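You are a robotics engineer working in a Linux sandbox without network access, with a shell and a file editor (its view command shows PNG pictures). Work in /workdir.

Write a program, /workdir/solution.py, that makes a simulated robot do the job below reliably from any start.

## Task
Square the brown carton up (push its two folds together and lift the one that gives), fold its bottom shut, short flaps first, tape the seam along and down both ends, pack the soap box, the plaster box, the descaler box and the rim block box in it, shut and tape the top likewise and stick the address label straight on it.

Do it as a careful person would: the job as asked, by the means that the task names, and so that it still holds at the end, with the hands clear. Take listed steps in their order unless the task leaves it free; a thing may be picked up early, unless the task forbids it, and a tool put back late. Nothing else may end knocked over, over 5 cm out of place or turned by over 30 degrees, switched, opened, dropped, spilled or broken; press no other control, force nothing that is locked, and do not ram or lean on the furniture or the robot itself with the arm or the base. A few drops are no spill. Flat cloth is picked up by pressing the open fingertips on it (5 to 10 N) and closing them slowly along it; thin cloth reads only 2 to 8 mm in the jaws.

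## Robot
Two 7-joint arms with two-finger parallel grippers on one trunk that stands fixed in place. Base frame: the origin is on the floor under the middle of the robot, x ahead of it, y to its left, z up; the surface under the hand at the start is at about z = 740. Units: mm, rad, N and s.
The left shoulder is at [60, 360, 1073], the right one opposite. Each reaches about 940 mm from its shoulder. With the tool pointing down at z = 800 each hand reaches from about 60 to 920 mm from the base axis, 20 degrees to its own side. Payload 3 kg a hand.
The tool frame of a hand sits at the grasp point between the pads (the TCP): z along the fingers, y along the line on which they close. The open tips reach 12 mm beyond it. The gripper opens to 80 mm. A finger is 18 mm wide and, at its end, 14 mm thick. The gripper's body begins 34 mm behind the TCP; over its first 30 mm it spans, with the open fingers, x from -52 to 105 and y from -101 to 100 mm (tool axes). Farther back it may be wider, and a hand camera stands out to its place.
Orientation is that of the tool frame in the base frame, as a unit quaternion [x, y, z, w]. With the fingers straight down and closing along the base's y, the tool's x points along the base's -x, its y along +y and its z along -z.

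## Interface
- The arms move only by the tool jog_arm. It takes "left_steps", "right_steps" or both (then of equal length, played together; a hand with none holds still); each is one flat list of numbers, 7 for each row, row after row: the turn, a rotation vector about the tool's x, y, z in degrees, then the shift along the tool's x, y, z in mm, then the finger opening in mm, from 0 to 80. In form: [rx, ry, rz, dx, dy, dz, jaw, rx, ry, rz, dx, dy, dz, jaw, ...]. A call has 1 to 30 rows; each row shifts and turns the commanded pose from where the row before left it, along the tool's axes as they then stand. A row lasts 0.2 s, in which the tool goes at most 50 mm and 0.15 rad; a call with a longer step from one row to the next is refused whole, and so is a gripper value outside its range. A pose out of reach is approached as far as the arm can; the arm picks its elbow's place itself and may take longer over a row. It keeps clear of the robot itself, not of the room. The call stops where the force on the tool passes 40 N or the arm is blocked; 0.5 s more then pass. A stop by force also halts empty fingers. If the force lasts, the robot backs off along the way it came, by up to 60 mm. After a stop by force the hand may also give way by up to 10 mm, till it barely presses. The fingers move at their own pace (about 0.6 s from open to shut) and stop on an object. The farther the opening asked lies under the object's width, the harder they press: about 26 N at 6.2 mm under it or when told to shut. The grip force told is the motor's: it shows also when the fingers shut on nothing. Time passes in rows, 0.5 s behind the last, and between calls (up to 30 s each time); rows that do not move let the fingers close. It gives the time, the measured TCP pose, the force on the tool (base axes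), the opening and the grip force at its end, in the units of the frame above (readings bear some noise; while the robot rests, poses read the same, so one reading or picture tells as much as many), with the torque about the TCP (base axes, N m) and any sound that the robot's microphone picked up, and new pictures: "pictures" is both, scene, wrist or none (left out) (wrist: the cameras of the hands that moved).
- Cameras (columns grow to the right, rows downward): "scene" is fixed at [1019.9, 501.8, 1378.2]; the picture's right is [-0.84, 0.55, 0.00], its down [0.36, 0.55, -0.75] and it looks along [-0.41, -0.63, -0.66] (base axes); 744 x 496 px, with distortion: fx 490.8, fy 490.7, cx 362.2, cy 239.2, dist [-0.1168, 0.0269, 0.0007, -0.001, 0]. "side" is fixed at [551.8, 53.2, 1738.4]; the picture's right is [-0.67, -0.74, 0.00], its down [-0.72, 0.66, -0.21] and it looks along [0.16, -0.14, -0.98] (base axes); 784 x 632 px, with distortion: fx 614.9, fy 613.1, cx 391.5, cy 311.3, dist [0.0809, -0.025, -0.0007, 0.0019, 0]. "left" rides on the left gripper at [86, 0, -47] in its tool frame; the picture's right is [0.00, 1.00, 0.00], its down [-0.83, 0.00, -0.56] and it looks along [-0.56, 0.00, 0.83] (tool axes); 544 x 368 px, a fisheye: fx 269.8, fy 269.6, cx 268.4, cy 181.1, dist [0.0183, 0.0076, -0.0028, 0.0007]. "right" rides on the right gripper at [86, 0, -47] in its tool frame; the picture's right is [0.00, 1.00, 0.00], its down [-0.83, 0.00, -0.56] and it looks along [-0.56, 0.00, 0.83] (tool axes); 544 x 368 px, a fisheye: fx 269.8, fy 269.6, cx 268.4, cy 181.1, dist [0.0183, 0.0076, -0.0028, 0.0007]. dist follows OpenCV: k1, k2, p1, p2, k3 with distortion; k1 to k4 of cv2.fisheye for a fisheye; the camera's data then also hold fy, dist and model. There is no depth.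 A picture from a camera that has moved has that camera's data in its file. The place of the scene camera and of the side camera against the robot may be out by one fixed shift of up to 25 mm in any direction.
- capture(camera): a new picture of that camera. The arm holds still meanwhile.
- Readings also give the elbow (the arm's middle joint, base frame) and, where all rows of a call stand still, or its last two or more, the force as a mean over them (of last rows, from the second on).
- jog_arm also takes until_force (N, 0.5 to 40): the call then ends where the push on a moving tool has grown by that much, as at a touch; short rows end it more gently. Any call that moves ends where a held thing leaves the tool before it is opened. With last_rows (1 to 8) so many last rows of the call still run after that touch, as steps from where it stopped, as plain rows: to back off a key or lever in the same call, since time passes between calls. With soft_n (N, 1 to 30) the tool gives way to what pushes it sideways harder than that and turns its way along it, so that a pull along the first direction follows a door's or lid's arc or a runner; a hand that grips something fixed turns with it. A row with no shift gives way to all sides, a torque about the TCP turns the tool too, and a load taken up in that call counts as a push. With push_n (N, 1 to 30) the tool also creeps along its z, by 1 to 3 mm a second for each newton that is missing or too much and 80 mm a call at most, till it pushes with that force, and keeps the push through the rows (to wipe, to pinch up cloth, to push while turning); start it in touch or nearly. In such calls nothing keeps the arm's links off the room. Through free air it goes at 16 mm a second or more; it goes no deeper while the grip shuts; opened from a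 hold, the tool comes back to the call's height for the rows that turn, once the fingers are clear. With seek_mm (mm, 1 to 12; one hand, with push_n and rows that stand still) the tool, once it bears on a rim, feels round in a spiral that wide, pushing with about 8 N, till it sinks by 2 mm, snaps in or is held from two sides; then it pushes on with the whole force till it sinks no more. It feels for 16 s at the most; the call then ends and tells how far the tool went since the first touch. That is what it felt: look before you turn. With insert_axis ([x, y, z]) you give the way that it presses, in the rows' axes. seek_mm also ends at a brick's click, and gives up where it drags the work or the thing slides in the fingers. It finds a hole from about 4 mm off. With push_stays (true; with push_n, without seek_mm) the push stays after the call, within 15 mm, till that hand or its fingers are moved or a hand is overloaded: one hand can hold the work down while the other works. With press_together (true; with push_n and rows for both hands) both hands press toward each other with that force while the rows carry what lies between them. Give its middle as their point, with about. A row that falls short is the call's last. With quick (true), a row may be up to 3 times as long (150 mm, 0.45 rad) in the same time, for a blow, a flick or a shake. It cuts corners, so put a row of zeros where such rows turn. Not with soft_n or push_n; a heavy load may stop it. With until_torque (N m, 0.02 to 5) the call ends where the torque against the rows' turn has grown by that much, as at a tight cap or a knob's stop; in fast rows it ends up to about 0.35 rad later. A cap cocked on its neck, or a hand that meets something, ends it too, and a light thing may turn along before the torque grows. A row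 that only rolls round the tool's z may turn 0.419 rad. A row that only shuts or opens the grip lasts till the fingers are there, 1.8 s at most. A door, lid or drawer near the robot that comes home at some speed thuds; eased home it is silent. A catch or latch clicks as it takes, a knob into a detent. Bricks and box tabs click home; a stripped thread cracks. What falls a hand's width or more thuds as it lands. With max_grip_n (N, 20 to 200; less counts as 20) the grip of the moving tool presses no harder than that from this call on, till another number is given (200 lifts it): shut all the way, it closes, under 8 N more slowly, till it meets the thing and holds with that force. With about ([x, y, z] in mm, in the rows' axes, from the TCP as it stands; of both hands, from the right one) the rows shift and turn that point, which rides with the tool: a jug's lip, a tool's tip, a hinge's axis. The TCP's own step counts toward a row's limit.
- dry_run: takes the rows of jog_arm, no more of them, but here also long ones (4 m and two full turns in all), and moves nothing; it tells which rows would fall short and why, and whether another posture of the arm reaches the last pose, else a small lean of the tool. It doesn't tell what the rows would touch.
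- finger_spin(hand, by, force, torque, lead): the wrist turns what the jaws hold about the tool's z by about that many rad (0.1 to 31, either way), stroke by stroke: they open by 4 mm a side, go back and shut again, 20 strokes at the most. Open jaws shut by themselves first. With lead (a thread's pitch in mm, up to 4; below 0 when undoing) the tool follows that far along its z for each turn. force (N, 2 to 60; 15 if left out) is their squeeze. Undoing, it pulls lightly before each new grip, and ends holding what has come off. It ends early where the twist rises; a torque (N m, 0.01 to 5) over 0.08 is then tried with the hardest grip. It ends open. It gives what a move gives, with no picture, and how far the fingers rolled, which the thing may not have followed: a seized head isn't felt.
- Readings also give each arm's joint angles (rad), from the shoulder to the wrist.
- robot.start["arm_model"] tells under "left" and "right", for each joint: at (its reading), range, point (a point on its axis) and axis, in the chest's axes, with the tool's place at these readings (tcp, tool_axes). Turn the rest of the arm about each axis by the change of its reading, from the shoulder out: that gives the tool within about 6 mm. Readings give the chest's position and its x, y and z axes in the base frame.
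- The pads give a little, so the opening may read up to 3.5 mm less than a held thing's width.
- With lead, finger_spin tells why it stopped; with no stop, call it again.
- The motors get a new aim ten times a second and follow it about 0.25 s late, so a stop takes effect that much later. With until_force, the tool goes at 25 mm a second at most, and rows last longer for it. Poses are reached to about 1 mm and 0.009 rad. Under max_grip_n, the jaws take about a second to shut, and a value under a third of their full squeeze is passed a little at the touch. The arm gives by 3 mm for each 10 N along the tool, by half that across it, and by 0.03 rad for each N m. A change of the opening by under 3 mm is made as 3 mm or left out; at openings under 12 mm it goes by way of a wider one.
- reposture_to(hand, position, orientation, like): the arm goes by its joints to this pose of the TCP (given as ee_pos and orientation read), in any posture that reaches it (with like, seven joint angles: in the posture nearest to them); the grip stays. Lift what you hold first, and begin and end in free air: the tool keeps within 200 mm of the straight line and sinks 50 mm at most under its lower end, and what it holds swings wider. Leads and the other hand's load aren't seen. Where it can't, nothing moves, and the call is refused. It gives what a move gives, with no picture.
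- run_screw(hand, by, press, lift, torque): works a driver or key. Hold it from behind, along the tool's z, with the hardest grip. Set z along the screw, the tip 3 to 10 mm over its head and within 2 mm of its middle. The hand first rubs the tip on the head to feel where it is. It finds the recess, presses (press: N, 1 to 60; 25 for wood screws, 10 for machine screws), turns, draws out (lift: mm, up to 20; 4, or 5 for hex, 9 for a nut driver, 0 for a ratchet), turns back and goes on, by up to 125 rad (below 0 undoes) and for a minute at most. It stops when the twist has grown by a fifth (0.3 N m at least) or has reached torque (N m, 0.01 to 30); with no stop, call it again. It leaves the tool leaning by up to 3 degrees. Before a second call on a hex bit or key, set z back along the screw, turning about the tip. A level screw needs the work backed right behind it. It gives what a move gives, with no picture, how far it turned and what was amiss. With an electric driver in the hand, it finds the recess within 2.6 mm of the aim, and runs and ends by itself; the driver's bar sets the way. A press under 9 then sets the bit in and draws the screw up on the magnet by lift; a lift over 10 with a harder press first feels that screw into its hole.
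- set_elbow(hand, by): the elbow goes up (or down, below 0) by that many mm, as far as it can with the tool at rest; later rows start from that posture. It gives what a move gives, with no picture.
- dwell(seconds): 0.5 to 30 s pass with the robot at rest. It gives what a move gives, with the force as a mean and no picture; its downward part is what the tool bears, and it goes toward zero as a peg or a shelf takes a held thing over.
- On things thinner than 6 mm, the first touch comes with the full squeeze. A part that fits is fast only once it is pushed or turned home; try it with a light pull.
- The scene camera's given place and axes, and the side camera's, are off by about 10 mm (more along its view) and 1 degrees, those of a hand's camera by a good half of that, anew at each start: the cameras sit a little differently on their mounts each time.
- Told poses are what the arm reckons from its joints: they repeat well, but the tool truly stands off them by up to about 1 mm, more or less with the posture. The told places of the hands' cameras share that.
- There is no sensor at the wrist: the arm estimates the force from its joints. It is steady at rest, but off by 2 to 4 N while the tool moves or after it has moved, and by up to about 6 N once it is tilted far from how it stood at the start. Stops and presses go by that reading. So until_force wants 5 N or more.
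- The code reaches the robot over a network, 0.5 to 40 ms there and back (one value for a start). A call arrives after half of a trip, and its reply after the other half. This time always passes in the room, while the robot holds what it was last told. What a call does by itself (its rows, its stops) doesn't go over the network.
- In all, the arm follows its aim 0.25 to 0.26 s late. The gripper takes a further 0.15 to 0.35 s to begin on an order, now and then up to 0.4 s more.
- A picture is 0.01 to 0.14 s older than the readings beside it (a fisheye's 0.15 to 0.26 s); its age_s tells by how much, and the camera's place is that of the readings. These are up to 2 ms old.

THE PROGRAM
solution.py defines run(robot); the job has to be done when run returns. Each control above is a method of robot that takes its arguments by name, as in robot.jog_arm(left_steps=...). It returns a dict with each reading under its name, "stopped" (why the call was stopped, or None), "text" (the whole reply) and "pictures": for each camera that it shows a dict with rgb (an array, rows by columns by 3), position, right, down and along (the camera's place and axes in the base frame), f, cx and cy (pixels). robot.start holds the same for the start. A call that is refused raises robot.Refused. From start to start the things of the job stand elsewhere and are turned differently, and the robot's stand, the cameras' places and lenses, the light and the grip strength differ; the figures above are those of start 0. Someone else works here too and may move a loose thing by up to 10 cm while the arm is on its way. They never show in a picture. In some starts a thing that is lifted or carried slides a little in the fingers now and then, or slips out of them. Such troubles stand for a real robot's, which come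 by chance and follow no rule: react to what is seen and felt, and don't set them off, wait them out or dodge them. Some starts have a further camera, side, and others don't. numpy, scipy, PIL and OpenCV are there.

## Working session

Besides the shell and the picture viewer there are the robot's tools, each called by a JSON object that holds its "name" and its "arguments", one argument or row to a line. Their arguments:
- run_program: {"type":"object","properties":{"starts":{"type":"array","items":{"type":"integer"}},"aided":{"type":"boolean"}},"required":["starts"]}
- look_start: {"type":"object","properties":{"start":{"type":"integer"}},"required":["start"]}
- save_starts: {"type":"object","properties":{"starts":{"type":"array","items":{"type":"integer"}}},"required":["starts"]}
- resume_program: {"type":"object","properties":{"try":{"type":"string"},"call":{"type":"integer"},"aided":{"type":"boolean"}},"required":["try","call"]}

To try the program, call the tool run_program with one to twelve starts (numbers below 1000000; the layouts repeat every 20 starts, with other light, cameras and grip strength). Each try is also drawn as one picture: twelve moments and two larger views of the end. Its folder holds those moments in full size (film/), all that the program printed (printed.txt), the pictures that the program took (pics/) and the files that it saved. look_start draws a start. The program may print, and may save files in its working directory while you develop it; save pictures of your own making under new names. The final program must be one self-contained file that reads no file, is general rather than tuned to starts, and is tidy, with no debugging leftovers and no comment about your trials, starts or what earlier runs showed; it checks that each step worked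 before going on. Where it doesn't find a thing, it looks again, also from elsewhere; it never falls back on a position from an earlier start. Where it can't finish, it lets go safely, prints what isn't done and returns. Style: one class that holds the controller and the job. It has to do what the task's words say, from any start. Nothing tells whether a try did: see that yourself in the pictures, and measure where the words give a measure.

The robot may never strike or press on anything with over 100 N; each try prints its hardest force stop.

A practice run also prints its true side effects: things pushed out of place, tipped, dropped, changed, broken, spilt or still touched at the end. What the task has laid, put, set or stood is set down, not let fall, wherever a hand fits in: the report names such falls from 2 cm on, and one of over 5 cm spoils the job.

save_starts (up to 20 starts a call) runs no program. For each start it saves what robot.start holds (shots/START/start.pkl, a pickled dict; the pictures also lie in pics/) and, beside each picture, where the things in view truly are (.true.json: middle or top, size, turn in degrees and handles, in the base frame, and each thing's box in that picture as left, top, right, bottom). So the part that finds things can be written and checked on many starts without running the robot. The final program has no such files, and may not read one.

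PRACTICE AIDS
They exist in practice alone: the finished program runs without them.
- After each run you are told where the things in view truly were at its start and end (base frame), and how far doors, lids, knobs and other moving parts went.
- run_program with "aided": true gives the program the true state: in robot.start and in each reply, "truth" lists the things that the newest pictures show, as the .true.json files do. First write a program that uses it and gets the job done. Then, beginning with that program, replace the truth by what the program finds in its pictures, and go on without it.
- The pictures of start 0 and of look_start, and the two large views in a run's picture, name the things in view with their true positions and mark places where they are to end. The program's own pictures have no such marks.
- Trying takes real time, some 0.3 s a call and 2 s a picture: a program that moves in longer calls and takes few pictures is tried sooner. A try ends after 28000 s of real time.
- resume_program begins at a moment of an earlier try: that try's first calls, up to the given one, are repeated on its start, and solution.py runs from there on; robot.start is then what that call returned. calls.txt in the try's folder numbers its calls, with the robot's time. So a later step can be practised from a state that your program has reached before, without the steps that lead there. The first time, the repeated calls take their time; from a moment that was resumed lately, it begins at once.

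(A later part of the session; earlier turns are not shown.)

```bash
cd /workdir && cat src/a_geom.py src/b_vision.py
```

```text
"""Erect, tape, pack and label a carton with two arms, seeing through the hand cameras.

Lengths are in mm and angles in degrees.  A pose is (position, rotation matrix, jaw opening).
"""
import math
from itertools import combinations, product
from types import SimpleNamespace

import cv2
import numpy as np
from scipy.ndimage import gaussian_filter1d
from scipy.optimize import least_squares
from scipy.spatial.transform import Rotation

X, Y, Z = np.eye(3)
HANDS = ('left', 'right')


def vec(*values):
    return np.array(values, float)


def sin(degrees):
    return math.sin(math.radians(degrees))


def cos(degrees):
    return math.cos(math.radians(degrees))


def norm(v):
    return float(np.linalg.norm(v))


def unit(v):
    return v / np.linalg.norm(v, axis=-1, keepdims=True)


def wrap(degrees, period=360):
    return (degrees + period / 2) % period - period / 2


def from_rotvec(v):
    return cv2.Rodrigues(np.asarray(v, float))[0]


def to_rotvec(matrix):
    return Rotation.from_matrix(matrix).as_rotvec()


def rot(axis, degrees):
    return from_rotvec(unit(axis) * math.radians(degrees))


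def frame(z, x):
    """The rotation with this z axis whose x axis is nearest to x."""
    z = unit(z)
    x = unit(x - z * (x @ z))
    return np.column_stack([x, np.cross(z, x), z])


def moved(pose, shift):
    return (pose[0] + shift, *pose[1:])


DOWN = frame(-Z, -X)


# ---------------------------------------------------------------- hand cameras

def project(view, points):
    """Pixels of points of the room in a fisheye view; those far off its axis land outside."""
    c = (points - view.origin) @ view.axes
    radius = np.hypot(c[..., 0], c[..., 1]) + 1e-9
    t = np.arctan2(radius, c[..., 2])
    t2, k = t * t, view.dist
    bent = np.where(t < 1.4, t * (1 + t2 * (k[0] + t2 * (k[1] + t2 * (k[2] + t2 * k[3])))), 9.0)
    return c[..., :2] * (bent / radius)[..., None] * view.focal + view.centre


def camera_rays(view, pixels):
    """Unit rays through pixels, in the camera's own axes."""
    xy = (pixels - view.centre) / view.focal
    bent = np.linalg.norm(xy, axis=-1, keepdims=True) + 1e-9
    t, k = bent, view.dist
    for _ in range(6):
        t2 = t * t
        t = bent / (1 + t2 * (k[0] + t2 * (k[1] + t2 * (k[2] + t2 * k[3]))))
    return np.concatenate([xy / bent * np.sin(t), np.cos(t)], axis=-1)


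def at_height(view, pixels, z):
    rays = camera_rays(view, pixels) @ view.axes.T
    return view.origin + rays * (z - view.origin[2]) / rays[..., 2:]


def remount(view, mount):
    """Place a view by its told pose and the error of its camera's mount (turn, then shift)."""
    origin, axes = view.told
    view.origin = origin + axes @ mount[3:]
    view.axes = axes @ from_rotvec(np.radians(mount[:3]))


def make_view(picture, tool, mount):
    u, _, vt = np.linalg.svd(np.column_stack([picture['right'], picture['down'], picture['along']]))
    view = SimpleNamespace(
        told=(vec(*picture['position']), u @ vt), tool=tool, rgb=np.ascontiguousarray(picture['rgb']),
        focal=vec(picture['f'], picture['fy']), centre=vec(picture['cx'], picture['cy']), dist=picture['dist'])
    remount(view, mount)
    view.free = free_pixels(view)
    return view


def free_pixels(view):
    """Mask of the pixels that show neither the camera's own hand nor the rim of its lens."""
    height, width = view.rgb.shape[:2]
    grid = np.stack(np.meshgrid(np.arange(width), np.arange(height)), axis=-1)
    mask = (np.linalg.norm(grid - view.centre, axis=-1) < 1.08 * view.focal[0]).astype(np.uint8)
    position, axes, jaw = view.tool
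    half = jaw / 2
    parts = [((-35, 35), (-105, 105), (-60, -30))]
    for side in (-1, 1):
        parts.append(((-13, 13), (side * (half - 4), side * (half + 19)), (-14, 16)))
        parts.append(((-15, 15), (side * (half + 2), side * (half + 31)), (-40, -6)))
    for part in parts:
        corners = np.array(list(product(part[0], np.linspace(*part[1], 7), part[2])))
        pixels = np.clip(project(view, position + corners @ axes.T), -2000, 2000)
        if part is parts[0]:
            pixels = pixels[corners[:, 2] > -40]
            outline = np.vstack([pixels[7:], [[width * 2, height * 2], [-width, height * 2]]])
            cv2.fillPoly(mask, [outline.astype(np.int32)], 0)
        else:
            cv2.fillConvexPoly(mask, cv2.convexHull(pixels.astype(np.int32)), 0)
    mask[:2] = mask[-2:] = mask[:, :2] = mask[:, -2:] = 0
    return mask


def features(view):
    grey = cv2.cvtColor(view.rgb, cv2.COLOR_RGB2GRAY)
    found, codes = cv2.SIFT_create(contrastThreshold=0.01, edgeThreshold=8).detectAndCompute(grey, view.free)
    rays = camera_rays(view, np.array([point.pt for point in found]) - 0.25)
    return rays, np.sqrt(codes / codes.sum(axis=1, keepdims=True))


def matched_rays(views):
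    """For each pair of views, the rays to the details that both of them show."""
    found = [features(view) for view in views]
    pairs = []
    for i, j in combinations(range(len(views)), 2):
        (rays_i, codes_i), (rays_j, codes_j) = found[i], found[j]
        planes = unit(np.cross(rays_i @ views[i].axes.T, views[j].origin - views[i].origin))
        likeness = np.where(np.abs(planes @ views[j].axes @ rays_j.T) < 0.08, codes_i @ codes_j.T, 0)
        best = np.argsort(-likeness, axis=1)[:, :2]
        rows = np.arange(len(best))
        apart = np.sqrt(np.maximum(2 - 2 * likeness[rows[:, None], best], 0))
        sure = (apart[:, 0] < np.minimum(0.5, 0.75 * apart[:, 1])) & (likeness.argmax(axis=0)[best[:, 0]] == rows)
        pairs.append((views[i], views[j], rays_i[sure], rays_j[best[sure, 0]]))
    return pairs


def find_mount(views):
    """The mount error that makes the views of one camera agree, and how many details then do."""
    pairs = matched_rays(views)

    def misfit(mount):
        for view in views:
            remount(view, mount)
        errors = []
        for first, second, rays_1, rays_2 in pairs:
            rays_1, rays_2 = rays_1 @ first.axes.T, rays_2 @ second.axes.T
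            base = second.origin - first.origin
            plane_1, plane_2 = np.cross(rays_1, base), np.cross(rays_2, base)
            scale = first.focal[0] / np.sqrt((plane_1 ** 2 + plane_2 ** 2).sum(axis=1))
            errors.append(scale * (plane_1 * rays_2).sum(axis=1))
        return np.concatenate(errors + [mount[:3], mount[3:] / 15])

    mount = np.zeros(6)
    for pixels in (4, 1.5, 0.5):
        mount = least_squares(misfit, mount, loss='cauchy', f_scale=pixels, x_scale=[1, 1, 1, 6, 6, 6]).x
    return mount, int((np.abs(misfit(mount)) < 1).sum())


# ---------------------------------------------------------------- colours and edges

# Hues as log(red / green) and log(blue / green) against the table's, and how far off they may be.
HUES = {'brown': (0.38, -0.49, 24), 'red': (1.0, -0.2, 22), 'purple': (0.6, 0.21, 26), 'green': (-0.29, -0.44, 35),
        'blue': (-0.25, 0.29, 35), 'yellow': (0.27, -0.95, 15), 'red or orange': (0.65, -0.5, 55)}


def ramp(value, none, full):
    return np.clip((value - none) / (full - none), 0, 1)


def lookup(image, pixels):
    """Values of an image at pixels of any shape, zero outside it."""
    flat = pixels.reshape(-1, pixels.shape[-2], 2).astype(np.float32)
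    return cv2.remap(image, flat, None, cv2.INTER_LINEAR).reshape(pixels.shape[:-1] + image.shape[2:])


def log_colours(view):
    """Two hue channels and the brightness."""
    red, green, blue = cv2.split(np.log(cv2.GaussianBlur(view.rgb.astype(np.float32), (0, 0), 0.7) + 8))
    return cv2.merge([red - green, blue - green, (red + green + blue) / 3])


def table_colour(views, table):
    """The commonest colour in the table's plane."""
    grid = np.stack(np.meshgrid(np.arange(580, 1000, 10), np.arange(-650, 400, 10), [table]), axis=-1)[:, :, 0]
    pixels = [project(view, grid) for view in views]
    colours = np.vstack([lookup(log_colours(view), at)[lookup(view.free, at) > 0] for view, at in zip(views, pixels)])
    counts, us, vs = np.histogram2d(colours[:, 0], colours[:, 1], bins=100, range=((-1, 1), (-1, 1)))
    i, j = np.unravel_index(cv2.GaussianBlur(counts, (0, 0), 1).argmax(), counts.shape)
    return np.median(colours[np.hypot(colours[:, 0] - us[i], colours[:, 1] - vs[j]) < 0.08], axis=0)


def develop(view, ground):
    """Add the colours against the table's, and the edges (by twice their angle), to a view."""
    view.colours = log_colours(view) - np.float32(ground)
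    weighted = view.colours * np.float32([1.5, 1.5, 1])
    gx, gy = cv2.Sobel(weighted, -1, 1, 0, scale=1 / 8), cv2.Sobel(weighted, -1, 0, 1, scale=1 / 8)
    xx, xy, yy = (gx * gx).sum(axis=2), (gx * gy).sum(axis=2), (gy * gy).sum(axis=2)
    strongest = cv2.dilate(xx + yy, np.ones((5, 5), np.uint8)) + 0.025 ** 2
    view.edges = cv2.merge([(xx - yy) / strongest, 2 * xy / strongest]) * view.free[..., None]
    view.tints = {}


def tint(view, colour):
    """How surely each pixel has this colour, from 0 to 1."""
    if colour not in view.tints:
        u, v, light = cv2.split(view.colours)
        if colour == 'white':
            sure = ramp(light, -0.15, 0.2) * ramp(np.hypot(u - 0.15, v + 0.12), 0.17, 0.1)
        else:
            u0, v0, spread = HUES[colour]
            along = (u * u0 + v * v0) / (u0 * u0 + v0 * v0)
            off = np.abs(np.degrees(np.arctan2(u * v0 - v * u0, u * u0 + v * v0)))
            sure = ramp(along, 0.58 if colour == 'brown' else 0.4, 0.8) * ramp(off, spread, 0.6 * spread)
        view.tints[colour] = sure.astype(np.float32)
    return view.tints[colour]


def seen_share(views, images, points):
    """For each point the mean of the images over the views that show it, and the number of these."""
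    total, count = 0, 0
    for view, image in zip(views, images):
        pixels = project(view, points)
        shown = lookup(view.free, pixels) > 0
        total, count = total + shown * lookup(image, pixels), count + shown
    return total / np.maximum(count, 1), count


# ---------------------------------------------------------------- fitting solid models to views
# A model turns a vector of parameters into parts: (shape, position, axes).

def block(size, tinted=True, spacing=9):
    half = np.array(size, float) / 2
    points, tangents = [], []
    for axis in np.flatnonzero(half > 3):
        count = math.ceil(2 * half[axis] / spacing)
        for step, first, second in product((np.arange(count) + 0.5) / count * 2 - 1, (-1, 1), (-1, 1)):
            points.append(np.insert([float(first), second], axis, step) * half)
            tangents.append(np.eye(3)[axis])
    return SimpleNamespace(points=np.array(points), tangents=np.array(tangents), tinted=tinted,
                           normals=np.vstack([np.eye(3), -np.eye(3)]), offsets=np.r_[half, half])


def cylinder(radius, height, tinted=True):
    turn = np.linspace(0, 2 * np.pi, 40, endpoint=False)
    out = np.column_stack([np.cos(turn), np.sin(turn), 0 * turn])
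    return SimpleNamespace(points=np.vstack([radius * out + side * height / 2 * Z for side in (1, -1)]),
                           tangents=np.tile(np.cross(Z, out), (2, 1)), tinted=tinted,
                           normals=np.vstack([out, Z, -Z]), offsets=np.r_[[radius] * 40, height / 2, height / 2])


def first_hit(parts, origin, rays):
    """How far each ray goes before it meets a part, and whether that part has the model's colour."""
    distance, tinted = np.full(len(rays), np.inf), np.zeros(len(rays))
    for shape, position, axes in parts:
        normals = shape.normals @ axes.T
        speed = rays @ normals.T + 1e-12
        reach = (shape.offsets - normals @ (origin - position)) / speed
        enter = np.where(speed < 0, reach, -np.inf).max(axis=1)
        hit = (enter > 0) & (enter < np.where(speed > 0, reach, np.inf).min(axis=1)) & (enter < distance)
        distance[hit], tinted[hit] = enter[hit], shape.tinted
    return distance, tinted


def edge_points(parts):
    return np.vstack([position + shape.points @ axes.T for shape, position, axes in parts])


def visible_edges(parts, view):
    """The edge points that a view shows: numbers, pixels, normals, and the side that the colour is on."""
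    points = edge_points(parts)
    pixels = project(view, points)
    along = project(view, points + np.vstack([shape.tangents @ axes.T for shape, _, axes in parts])) - pixels
    away = np.linalg.norm(points - view.origin, axis=1)
    shown = np.flatnonzero((lookup(view.free, pixels) > 0) & (np.linalg.norm(along, axis=1) * away > 60))
    distance, _ = first_hit(parts, view.origin, unit(points[shown] - view.origin))
    shown = shown[distance > away[shown] - 0.7]
    normals = unit(along[shown][:, ::-1] * [1, -1])
    sides = [first_hit(parts, view.origin, camera_rays(view, pixels[shown] + step * normals) @ view.axes.T)[1]
             for step in (1.2, -1.2)]
    return shown, pixels[shown], normals, sides[0] - sides[1]


def evidence(view, colour, pixels, normals, sides, offsets):
    """How much the picture looks like the model's edge, at these offsets across each edge point."""
    across = pixels[:, None] + normals[:, None] * offsets[:, None]
    doubled = np.column_stack([normals[:, 0] ** 2 - normals[:, 1] ** 2, 2 * normals[:, 0] * normals[:, 1]])
    edge = np.maximum((lookup(view.edges, across) * doubled[:, None]).sum(axis=2), 0)
    image, step = tint(view, colour), 2.5 * normals[:, None]
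    change = sides[:, None] * (lookup(image, across + step) - lookup(image, across - step))
    return edge * np.where(sides[:, None] == 0, 0.5, 0.4 + 1.6 * np.maximum(change, 0))


def judge(model, params, views, colour):
    """The net support for a model's edges, and the share of its outline that is really there."""
    support, outline = 0, []
    parts = model(params)
    for view in views:
        _, pixels, normals, sides = visible_edges(parts, view)
        if len(pixels):
            found = evidence(view, colour, pixels, normals, sides, np.linspace(-1.5, 1.5, 5)).max(axis=1)
            support += (found - np.where(sides == 0, 0.15, 0.6)).sum()
            outline += list(found[sides != 0] > 0.6)
    return support, sum(outline) / (len(outline) + 5)


def refine(model, params, span, views, colour):
    """The best parameters within about this span, with the model's motion taken as linear."""
    parts = model(params)
    free = np.flatnonzero(span)
    nudged = np.array([edge_points(model(params + 0.1 * span * np.eye(len(span))[i])) for i in free])
    seen = [(view, *visible_edges(parts, view)) for view in views]
    seen = [entry for entry in seen if len(entry[1])]
    if not seen:
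        return params
    slopes = np.hstack([10 * ((project(view, nudged[:, shown]) - pixels) * normals).sum(axis=2)
                        for view, shown, pixels, normals, _ in seen])
    reach = np.clip(2 * np.percentile(np.linalg.norm(slopes, axis=0), 90), 4, 70)
    offsets = np.linspace(-reach, reach, 161)
    profiles = np.vstack([evidence(view, colour, *edges, offsets) for view, _, *edges in seen])
    profiles = gaussian_filter1d(profiles, 4, axis=1)
    profiles[:, [0, -1]] = 0
    profiles /= profiles.max(axis=1).mean() + 1e-6
    rows, random = np.arange(len(profiles)), np.random.default_rng(0)
    trials = random.uniform(-1, 1, (1500, len(free))) * random.uniform(0, 1, (1500, 1)) ** 0.3
    for width in (0.2, 0.12, 0.07, 0.04, 0.02, 0):
        columns = np.clip(np.rint(80 + trials @ slopes * (80 / reach)), 0, 160).astype(int)
        order = np.argsort((trials ** 2).sum(axis=1) - profiles[rows, columns].sum(axis=1))
        best = trials[order[:12]]
        changed = random.random((360, len(free))) < max(0.5, 1 / len(free))
        trials = np.vstack([best, np.repeat(best, 30, axis=0) + changed * random.normal(0, width, changed.shape)])
    result = params.copy()
    result[free] += best.mean(axis=0) * span[free]
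    return result


def fit(model, guess, span, views, colour, scan=()):
    """Fit a model to views from a guess; gives its parameters and the share of its outline found.

    The parameters named in scan move few edges, and are also tried one by one over their whole span.
    """
    params, span = np.array(guess, float), np.array(span, float)
    for scale in (1, 0.4, 0.15, 0.08):
        params = refine(model, params, span * scale, views, colour)
        for i in scan if scale == 0.15 else ():
            values = np.r_[params[i], guess[i] + np.arange(-span[i], span[i] + 1, 2.5)]
            trials = np.where(np.arange(len(span)) == i, values[:, None], params)
            params = max(trials, key=lambda p: judge(model, p, views, colour)[0])
    return params, judge(model, params, views, colour)[1]


def spot(views, colour, size, height, area):
    """Where a level rectangle of this colour lies in an area (x, x, y, y): x, y and the long side's heading."""
    xs, ys = np.arange(area[0], area[1], 4.0), np.arange(area[2], area[3], 4.0)
    grid = np.stack(np.meshgrid(xs, ys, [height], indexing='ij'), axis=-1)[:, :, 0]
    share, _ = seen_share(views, [tint(view, colour) for view in views], grid)
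    steps = 4.0 * np.arange(-int(math.hypot(*size) / 8 + 4), int(math.hypot(*size) / 8 + 4) + 1)
    best = (-1, None)
    for heading in range(0, 180, 6):
        long = np.abs(steps[:, None] * cos(heading) + steps * sin(heading)) - size[0] / 2
        short = np.abs(steps * cos(heading) - steps[:, None] * sin(heading)) - size[1] / 2
        outside = np.maximum(long, short)
        inner, rim = outside <= 0, (outside > 0) & (outside < 14)
        score = cv2.filter2D(share.astype(np.float32), -1, inner / inner.sum() - 0.7 * rim / rim.sum(),
                             borderType=cv2.BORDER_CONSTANT)
        i, j = np.unravel_index(score.argmax(), score.shape)
        if score[i, j] > best[0]:
            best = (score[i, j], vec(xs[i], ys[j], heading))
    return best[1] if best[0] > 0.2 else None


# ---------------------------------------------------------------- the things of the job

LENGTH, WIDTH, HEIGHT, FLAP, BOARD = 240, 170, 101, 86, 3.5
BOXES = {'descaler box': ('blue', (80, 48, 34)), 'plaster box': ('green', (90, 52, 26)),
         'rim block box': ('yellow', (88, 50, 32)), 'soap box': ('purple', (85, 54, 30))}
LABEL, FEEDER_HEIGHT = (114, 76), 75
GUN_HEIGHT, GUN_GRASP, ROLLER = 29, vec(43, 0, -3), vec(230, -34.5, 0)
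GUN_COLOUR, GUN_HAND = 'red or orange', rot(Y, -15) @ DOWN

WALLS = [block((side, BOARD, HEIGHT)) for side in (LENGTH, WIDTH)]
FLAPS = [block((side, BOARD, FLAP)) for side in (LENGTH - 6, WIDTH - 6)]
HANDLE, STRIP = block((127.5, 20.6, 30), spacing=6), block((103, 1, 48), spacing=3)
ROLL, HUB, WHEEL = cylinder(53.5, 48), cylinder(36.5, 49.5), cylinder(12, 48)


def carton_parts(centre, axes, corner, upper, lower):
    """Walls and flaps round the third axis; corner is 90 when square.

    The flaps are folded in by the angles given, in the order right, far, left, near.
    """
    along, across, up = axes.T
    slant = cos(corner) * along + sin(corner) * across
    folds = [centre + s * LENGTH / 2 * along + t * WIDTH / 2 * slant for s, t in ((-1, -1), (1, -1), (1, 1), (-1, 1))]
    parts = []
    for i, run in enumerate((along, slant, -along, -slant)):
        inward = np.cross(up, run)
        middle = (folds[i] + folds[(i + 1) % 4]) / 2 - BOARD / 2 * inward
        parts.append((WALLS[i % 2], middle, np.column_stack([run, inward, up])))
        for end, angle in ((1, upper[i]), (-1, lower[i])):
            out = end * cos(angle) * up + sin(angle) * inward
            hinge = middle + end * (HEIGHT / 2 - BOARD * (i % 2)) * up
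            parts.append((FLAPS[i % 2], hinge + FLAP / 2 * out, np.column_stack([run, np.cross(out, run), out])))
    return parts


def lying_model(table):
    """The carton lying on a long wall: that wall's x, y and heading, and the angle of its corner."""
    def model(p):
        along = rot(Z, p[2]) @ X
        centre = vec(p[0], p[1], table + BOARD) + WIDTH / 2 * (cos(p[3]) * along + sin(p[3]) * Z)
        return carton_parts(centre, np.column_stack([along, Z, np.cross(along, Z)]), p[3], [0] * 4, [0] * 4)
    return model


def standing_model(rim, lower):
    """The carton standing on end: x, y, heading, the angle of its corner and its upper flaps' angles."""
    def model(p):
        return carton_parts(vec(p[0], p[1], rim - HEIGHT / 2), rot(Z, p[2]), p[3], p[4:8], [lower] * 4)
    return model


def level_model(size, z):
    """A block that lies level with its middle at this height: x, y and heading."""
    shape = block(size, spacing=5)
    return lambda p: [(shape, vec(p[0], p[1], z), rot(Z, p[2]))]


def gun_parts(position, axes):
    """The tape gun, from the middle of its handle: x to the nose, y to the roll, z along the roll's axis."""
    roll = position + axes @ vec(124, 25.6, 0)
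    return [(HANDLE, position, axes), (ROLL, roll, axes), (HUB, roll, axes), (WHEEL, position + axes @ ROLLER, axes),
            (STRIP, position + axes @ vec(195, 5, 0), axes @ rot(Z, -62))]
```

```bash
cd /workdir && cat src/c_motion.py src/d_square.py src/e_flaps.py
```

```text
def touching(point, axes, jaw, corner=0.0):
    """The pose that brings the finger tips, at this offset along the tool's x, to a point."""
    return point - axes @ vec(corner, 0, TIP), axes, jaw


def looking(x, y, z, yaw=0, pitch=0, roll=0):
    return vec(x, y, z), rot(Z, yaw) @ rot(Y, -pitch) @ rot(X, roll) @ DOWN, 80


def heading_of(direction):
    return math.degrees(math.atan2(direction[1], direction[0]))


def riding_flaps(half, rest, last):
    """Shift, height and opening of a hand whose fingers take two opposite flaps down without sliding.

    The flaps' folds are at -half and half, and they stand at the angles rest.
    """
    tracks = []
    for start in rest:
        radius = min(FLAP - 1, (half - 40 + BOARD * cos(start)) / sin(start))
        angles = np.radians(np.linspace(90, min(start, 89), 20))
        tracks.append((radius * np.cos(angles) + BOARD * np.sin(angles), radius * np.sin(angles) - BOARD * np.cos(angles)))
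    top = max(heights[-1] for heights, _ in tracks)
    for height in np.linspace(top + 12, last, int(top / 4) + 5):
        first, second = (np.interp(height + 2, *track) for track in tracks)
        yield (first - second) / 2, height, float(np.clip(2 * half - first - second, 22, 80))


TIP = 12
HOME = {'left': vec(600, 90, 320), 'right': vec(600, -420, 320)}
POSTURE = {'left': (0.35, 0.2, 0.15, 1.9, 0, 1, 0.5), 'right': (-0.05, 0.2, -0.05, 1.9, 0, 1, -0.1)}


class CartonJob:
    """The two arms, their cameras and the steps of the job; a step that fails raises RuntimeError."""

    def __init__(self, robot):
        self.robot = robot
        self.reply = robot.start
        self.aim = {hand: self.pose(hand) for hand in HANDS}
        self.mount = {hand: np.zeros(6) for hand in HANDS}
        self.ground = {}
        self.heard = []
        self.table = 740.0
        self.lying = None
        self.carton = None
        self.rim = None
        self.lower_flaps = 0
        self.gun_place = None
        self.gun_hold = None

    # ------------------------------------------------------------ moving

    def pose(self, hand):
        axes = Rotation.from_quat(self.reply[hand + '_orientation']).as_matrix()
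        return vec(*self.reply[hand + '_ee_pos']), axes, float(np.clip(self.reply[hand + '_gripper_width'], 0, 80))

    def force(self, hand):
        return vec(*self.reply[hand + '_ft_force'])

    def move(self, left=None, right=None, step=40, turn=7.5, **options):
        """Take the hands through poses together, by at most step and turn a row.

        What a pose leaves out stays as it is.  Tells whether the end was reached; only a move with
        until_force may stop early.
        """
        routes = {hand: route if isinstance(route, list) else [route]
                  for hand, route in zip(HANDS, (left, right)) if route is not None}
        paths = {hand: [self.aim[hand]] for hand in routes}
        for leg in range(max(map(len, routes.values()))):
            legs = {}
            for hand, route in routes.items():
                start, given = paths[hand][-1], route[min(leg, len(route) - 1)]
                end = [old if new is None else new for old, new in zip(start, (*given, None, None, None))]
                legs[hand] = start, end[0] - start[0], to_rotvec(start[1].T @ end[1]), end[2]
            count = math.ceil(max(max(norm(shift) / step, math.degrees(norm(twist)) / turn, 1)
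                                  for _, shift, twist, _ in legs.values()) - 1e-6)
            for hand, (start, shift, twist, jaw) in legs.items():
                paths[hand] += [(start[0] + part * shift, start[1] @ from_rotvec(part * twist), jaw)
                                for part in np.arange(1, count + 1) / count]
        rows = len(next(iter(paths.values()))) - 1
        return all(self.play({hand: path[first:first + 31] for hand, path in paths.items()}, options)
                   for first in range(0, rows, 30))

    def play(self, paths, options):
        steps = {}
        for hand, path in paths.items():
            rows = [np.r_[np.degrees(to_rotvec(a[1].T @ b[1])), a[1].T @ (b[0] - a[0]), b[2]]
                    for a, b in zip(path, path[1:])]
            steps[hand + '_steps'] = np.concatenate(rows).tolist()
        self.reply = self.robot.jog_arm(**steps, **options)
        text = self.reply['text']
        self.heard += [line for line in text.splitlines() if line.startswith('heard')]
        short = 'out of reach' in text
        for hand, path in paths.items():
            self.aim[hand] = (*self.pose(hand)[:2], path[-1][2]) if short or self.reply['stopped'] else path[-1]
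        if short or (self.reply['stopped'] and 'until_force' not in options):
            raise RuntimeError(self.reply['stopped'] or 'a pose was out of reach')
        return not self.reply['stopped']

    def wait(self, hand, rows, jaw=None, **options):
        self.move(**{hand: [(None, None, jaw)] * rows}, **options)

    def trim(self, *hands):
        """In free air: let the next move make up for how far these hands stand off their aim."""
        for hand in hands:
            (position, axes, _), (aimed, aimed_axes, jaw) = self.pose(hand), self.aim[hand]
            twist = from_rotvec(0.7 * to_rotvec(aimed_axes.T @ axes))
            self.aim[hand] = aimed + 0.8 * (position - aimed), aimed_axes @ twist, jaw

    def rest(self, *hands):
        """Bring hands, which must have a free way, to their places over the table, with the elbows up."""
        poses = {hand: (HOME[hand] + self.table * Z, DOWN, 80) for hand in hands}
        self.move(**poses)
        for hand, (position, axes, _) in poses.items():
            if np.abs(vec(*self.reply[hand + '_joint angles']) - POSTURE[hand]).max() > 0.4:
                self.reply = self.robot.reposture_to(hand=hand, position=position.tolist(), like=list(POSTURE[hand]),
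                                                     orientation=Rotation.from_matrix(axes).as_quat().tolist())
                self.aim[hand] = (*self.pose(hand)[:2], 80)
        self.trim(*hands)

    # ------------------------------------------------------------ seeing

    def look(self, *hands):
        self.move(**{hand: self.aim[hand] for hand in hands}, pictures='wrist')
        views = [make_view(self.reply['pictures'][hand], self.pose(hand), self.mount[hand]) for hand in hands]
        for hand, view in zip(hands, views):
            if hand in self.ground:
                develop(view, self.ground[hand])
        return views

    def survey(self):
        """Look over the table from all sides, which tells how the cameras sit, and find the carton."""
        self.rest(*HANDS)
        views = {hand: [] for hand in HANDS}
        for left, right in (((560, 120, 1000, 0, 0), (560, -400, 1000, 0, 0)),
                            ((640, 260, 980, -55, -5), (660, -200, 980, -55, -5)),
                            ((700, 130, 1010, 0, -28), (700, -400, 1010, 0, -28)),
                            ((640, 20, 980, 50, 0), (640, -560, 980, 55, 0)),
                            ((640, 100, 900, 0, 22), (660, -400, 900, 0, 22)),
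                            ((600, 100, 960, -20, 0, -25), (620, -420, 960, 20, 0, 25))):
            self.move(looking(*left), looking(*right))
            for hand, view in zip(HANDS, self.look(*HANDS)):
                views[hand].append(view)
        for hand in HANDS:
            self.mount[hand], agreeing = find_mount(views[hand])
            if agreeing < 60:
                raise RuntimeError('the pictures of the %s hand do not agree' % hand)
            self.ground[hand] = table_colour(views[hand], self.table)
            for view in views[hand]:
                view.free = free_pixels(view)
                develop(view, self.ground[hand])
        self.find_flat(views['right'])
        self.rest(*HANDS)

    def find_flat(self, views):
        guess = spot(views, 'brown', (LENGTH + WIDTH, HEIGHT + 2 * FLAP), self.table + 8, (480, 1020, -620, 100))
        if guess is None:
            raise RuntimeError('the flat carton is not to be seen')
        heading = guess[2] - 180
        wall = guess[:2] - WIDTH / 2 * (rot(Z, heading) @ X)[:2]
        self.lying, share = fit(lying_model(self.table), (*wall, heading, 2), (14, 14, 5, 0), views, 'brown')
        if share < 0.6:
            raise RuntimeError('the carton does not lie flat')

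    # ------------------------------------------------------------ squaring the carton up

    def look_flat(self):
        self.move(right=looking(650, -290, self.table + 270, 0, -22))
        self.find_flat(self.look('right'))

    def bring_flat(self):
        """Slide the flat carton, by its side edges, to where both hands reach its folds."""
        goal = vec(660, -176, -90)

        def grip(place, squeeze, height):
            along = rot(Z, place[2]) @ X
            away = np.cross(Z, along)
            wall = vec(place[0], place[1], self.table + height) - 93 * away
            return (touching(wall - (117 - squeeze) * along, rot(away, 4) @ frame(-Z, -along), 50, -9),
                    touching(wall + (288 - squeeze) * along, rot(away, -14) @ frame(-Z, along), 50, -9))

        for _ in range(3):
            if norm(self.lying[:2] - goal[:2]) < 7 and abs(self.lying[2] - goal[2]) < 2.5:
                return
            self.move(*grip(self.lying, -8, 90))
            self.move(*grip(self.lying, -8, 45))
            self.trim(*HANDS)
            self.move(*grip(self.lying, -8, 2), step=10)
            self.move(*grip(self.lying, 4, 2), step=4)
            self.move_both([grip(self.lying[:3] + part * (goal - self.lying[:3]), 4, 2)
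                            for part in (0.25, 0.5, 0.75, 1)], step=10, turn=1.5)
            self.move_both([grip(goal, -6, 3), grip(goal, -6, 130)], step=20)
            self.rest('left')
            self.look_flat()
        raise RuntimeError('the flat carton does not slide into place')

    def move_both(self, pairs, **options):
        return self.move([pair[0] for pair in pairs], [pair[1] for pair in pairs], **options)

    def square_up(self):
        """Open the carton until it is square, take it between the hands and stand it up, bottom on top."""
        along = rot(Z, self.lying[2]) @ X
        away = np.cross(Z, along)
        hinge = vec(*self.lying[:2], self.table + BOARD) + LENGTH / 2 * along

        def tips(side, point, lean, corner=-9):
            return touching(point, rot(away, side * lean) @ frame(-Z, side * along), 50, corner)

        def left(rise, lean, squeeze):
            return tips(-1, hinge + (LENGTH - squeeze) * (sin(rise) * Z - cos(rise) * along), lean)

        def right(rise, lean, squeeze, overlap=6):
            outward, under = cos(rise) * along + sin(rise) * Z, sin(rise) * along - cos(rise) * Z
            point = hinge + (WIDTH - squeeze) * outward
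            point = point + rot(away, lean) @ (min(3, rise / 8) * along - overlap * Z)
            if rise > 30:
                point = point + under * max(0, BOARD - (point - hinge) @ under)
            return tips(1, point, lean)

        # Feel the table beside the folds, push the folds together and lift the right one.
        beside = moved(left(0, 5, -9), -BOARD * Z), moved(right(1.9, -5, -9), -3.1 * Z)
        self.move_both([[moved(pose, height * Z) for pose in beside] for height in (90, 30)])
        self.trim(*HANDS)
        self.move(*[moved(pose, 6 * Z) for pose in beside], step=8)
        for depth in (3, 5, 7):
            self.move(*[moved(pose, -depth * Z) for pose in beside], step=3)
            self.note('touch', [(self.pose(h)[0][2] - pose[0][2], self.force(h)[2]) for h, pose in zip(HANDS, beside)])
            if min(self.force(hand)[2] for hand in HANDS) > 6:
                break
        self.move(moved(left(0, 5, -9), -Z), right(1.9, -5, -9), step=3)
        self.note('beside', [(self.pose(h)[0][2] - pose[0][2], self.force(h)[2]) for h, pose in zip(HANDS, beside)])
        self.move(moved(left(0, 5, 11), -Z), right(1.9, -5, 11), step=5)
        self.move([moved(left(0, 5, squeeze), -Z) for squeeze in (11, 11, 10, 3)],
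                  [right(6, -4, 11), right(12, 2, 11), right(22, 10, 9), right(36, 15, 2)], step=8)
        views = self.look(*HANDS)
        shut, opened = (judge(lying_model(self.table), np.r_[self.lying[:3], corner], views, 'brown')[0]
                        for corner in (2, 35))
        self.note('pop', shut, opened)
        if opened < shut:
            self.move(moved(left(0, 5, -9), 100 * Z), right(40, 15, -30))
            raise RuntimeError('the folds did not give')

        # Raise the left fold until the carton stands on a short wall, then push it square.
        self.move_both([(left(rise, min(45, 7 + 0.8 * rise), 1), right(other, lean, 1, 8))
                        for rise, other, lean in ((12, 42, 17), (25, 48, 19), (38, 54, 22), (52, 58, 28), (64, 62, 35))],
                       step=10)
        self.move_both([(left(64, left_lean, 0), right(rise, lean, 1, 6 if rise > 5 else 4))
                        for left_lean, rise, lean in ((55, 45, 32), (68, 28, 27), (80, 12, 22), (90, 4, 20))], step=12)
        middle = hinge + WIDTH / 2 * along + 155 * Z

        def pusher(depth, up=0):
            return tips(-1, middle - (88.5 - depth) * along + up * Z, 90, 0)

        def plate(depth, up=0):
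            return touching(middle + (88.5 - depth) * along + up * Z, frame(-along, -away), 80)

        def slant(corner):
            return cos(corner) / sin(corner)

        self.move([pusher(-103, 35), pusher(-164 * slant(63))], step=10)
        self.move(right=[tips(1, hinge + 188 * along + 25 * Z, 25), tips(1, hinge + 192 * along + 110 * Z, 50),
                         plate(-8, 35), plate(101 * slant(63) - 5)], step=15)
        self.move_both([(pusher(-164 * slant(corner)), plate(101 * slant(corner) - 3)) for corner in (70, 80, 90)],
                       step=10)
        self.move(pusher(5), plate(5), step=3)
        if (self.force('right') - self.force('left')) @ along < 8:
            raise RuntimeError('the carton is not between the hands')

        def carry(point, turned, roll=0):
            tip = point - 83.5 * turned @ along - 9 * sin(roll) * turned @ along
            position, axes, jaw = plate(5)
            return (touching(tip, rot(Z, roll) @ turned @ pusher(5)[1], 50),
                    (point + turned @ (position - middle), turned @ axes, jaw))

        heading, roll = -20, 14
        swing = heading - 90 - self.lying[2]
        start = middle + 30 * Z
        goal = vec(686, -175, self.table + FLAP + HEIGHT / 2 - 1) + 35 * rot(Z, heading) @ X
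        self.move_both([carry(start + part * (goal + 62 * Z - start),
                              rot(Z, part * (swing + roll)) @ rot(-along, 90 * part)) for part in np.linspace(0, 1, 7)],
                       step=15, turn=6)
        self.move_both([carry(goal + (62 - 52 * part) * Z, rot(Z, swing + roll * (1 - part)) @ rot(-along, 90),
                              roll * part) for part in (1 / 3, 2 / 3, 1)], step=10)
        holding = carry(goal, rot(Z, swing) @ rot(-along, 90), roll)
        self.move(*holding, step=4)
        out = rot(Z, heading) @ Y
        self.move(moved(holding[0], 15 * out), moved(holding[1], -15 * out), step=5)
        self.move(moved(holding[0], 30 * out + 150 * Z), moved(holding[1], -30 * out + 150 * Z))
        self.rim, self.lower_flaps = self.table + FLAP + HEIGHT - 0.5, 0
        self.carton = vec(691, -177, heading, 90, 0, 0, 0, 0)

    # ------------------------------------------------------------ folding flaps

    def place(self):
        """The middle of the standing carton's rim, and its directions: to its far end and to its left."""
        along = rot(Z, self.carton[2]) @ X
        return vec(*self.carton[:2], self.rim), along, np.cross(Z, along)

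    def locate(self, views, drift=20, flaps=(8, 8, 8, 8)):
        """Follow the standing carton, which is known within this drift and its flaps within these angles."""
        model = standing_model(self.rim, self.lower_flaps)
        span = (drift, drift, drift / 3, 0 if self.lower_flaps else drift / 3, *flaps)
        found, share = fit(model, self.carton, span, views, 'brown', [i for i in range(4, 8) if span[i] > 8])
        if share < 0.55:
            raise RuntimeError('the carton is not where it should be')
        self.carton = found

    def fold_short_flaps(self):
        """Bend both short flaps far in, each with the inner finger of one hand, so that they stay down."""
        def pose(end, inward, up):
            centre, along, left = self.place()
            lean, jaw = rot(left, -12), 80 if end < 0 else 66
            point = centre + end * (LENGTH / 2 - inward) * along + (up - 4) * Z + end * (jaw / 2 + 14) * lean @ along
            return touching(point, lean @ frame(-Z, -end * left), jaw, 26)

        def pressing(angle):
            if angle <= 90:
                return 46 * sin(angle) - BOARD * cos(angle), 50 * cos(angle) + BOARD * sin(angle)
            lever = 32 - 0.16 * (angle - 90)
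            return lever + 14, (lever * cos(angle) + BOARD) / sin(angle) - 0.15 * (angle - 90)

        centre, along, left = self.place()
        self.move((centre + 180 * left - 60 * along + 170 * Z, rot(along, -40) @ frame(-Z, left - along), 80),
                  (centre - 180 * left + 60 * along + 170 * Z, rot(along, 40) @ frame(-Z, -along), 80))
        self.locate(self.look(*HANDS), 30)
        self.move(pose(-1, -20, 125), pose(1, -14, 104))
        self.trim(*HANDS)
        self.locate(self.look(*HANDS), 6)
        self.move(pose(-1, -20, 55), pose(1, -14, 55), step=15)
        self.move_both([(pose(-1, *pressing(angle)), pose(1, *pressing(angle)))
                        for angle in (10, 30, 60, 90, 110, 120, 134)], step=8)
        self.move_both([(pose(-1, *pressing(90)), pose(1, *pressing(90))), (pose(-1, 20, 45), pose(1, 20, 45)),
                        (pose(-1, -10, 125), pose(1, 0, 104))], step=12)
        self.carton[[5, 7]] = 62
        self.locate(self.look(*HANDS), 15, (8, 15, 8, 15))

    def fold_long_flaps(self):
        """While the right hand keeps the short flaps down, fold the long ones over them by their edges."""
        def pose(side, inward, up, lean, offset, overlap=0):
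            centre, along, left = self.place()
            axes = rot(along, -side * lean) @ frame(-Z, left)
            point = centre + offset * along + side * (WIDTH / 2 - inward) * left + up * Z + overlap * axes[:, 2]
            return touching(point, axes, 80, 9 * side)

        def on_edge(side, angle, press):
            return pose(side, 85 * sin(angle) - BOARD * cos(angle), 85 * cos(angle) + BOARD * sin(angle) - press,
                        np.interp(angle, (15, 80), (90, 58)), -145, 16)

        def keeper(shift, up, jaw=80, sideways=-4):
            centre, along, left = self.place()
            point = centre + shift * along + sideways * left + up * Z
            return touching(point, rot(along, 30) @ frame(-Z, left), jaw, -9)

        def bend(hand, side, angles):
            self.move(**{hand: [on_edge(side, angle, 4) for angle in angles]}, step=5)

        def land(hand, side):
            self.move(**{hand: on_edge(side, 0, -18)}, step=20)
            self.trim(hand)
            self.move(**{hand: on_edge(side, 0, -2)}, step=5)
            self.move(**{hand: on_edge(side, 0, 4)}, step=2)

        centre, along, left = self.place()
        self.move([pose(1, -70, 170, 30, -125), pose(1, -110, 110, 60, -125)])
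        self.move(right=[(centre - 40 * left + 190 * Z, rot(along, 15) @ frame(-Z, -along), 80), keeper(0, 170, 80, 5)])
        self.locate(self.look(*HANDS), 6, (4, 10, 4, 10))
        self.move(right=[keeper(0, 130, 80, 5), keeper(0, 70)], step=25)
        self.trim('right')
        self.move(right=[keeper(*point) for point in riding_flaps(LENGTH / 2, self.carton[[7, 5]], -8)], step=8)
        self.carton[[5, 7]] = 91
        self.locate(self.look(*HANDS), 15, (6, 0, 6, 0))
        self.move(pose(1, -50, 125, 80, -135))
        land('left', 1)
        bend('left', 1, (10, 20, 30, 40, 45))
        out = self.aim['right'][1][:, 2]
        self.move(right=[moved(self.aim['right'], -30 * out), moved(self.aim['right'], -120 * out),
                         pose(-1, -30, 130, 70, -100), on_edge(-1, 0, -25)], step=15)
        bend('left', 1, (55, 65, 75, 86))
        self.move([on_edge(1, angle, 0) for angle in (70, 55, 40)]
                  + [on_edge(1, 30, -50), pose(1, -80, 130, 50, -125)], step=12)
        self.carton[4:] = 0, 88, 40, 88
        self.locate(self.look(*HANDS), 12, (6, 6, 12, 6))
        land('right', -1)
        bend('right', -1, (10, 20, 30, 40, 45, 55, 65, 75, 86))
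        self.move(right=[on_edge(-1, angle, 0) for angle in (70, 55, 40)] + [on_edge(-1, 30, -60)], step=12)
        self.carton[4:] = 42, 88, 34, 88
        self.move(right=[pose(-1, -60, 170, 45, -100)])
        self.rest(*HANDS)
```

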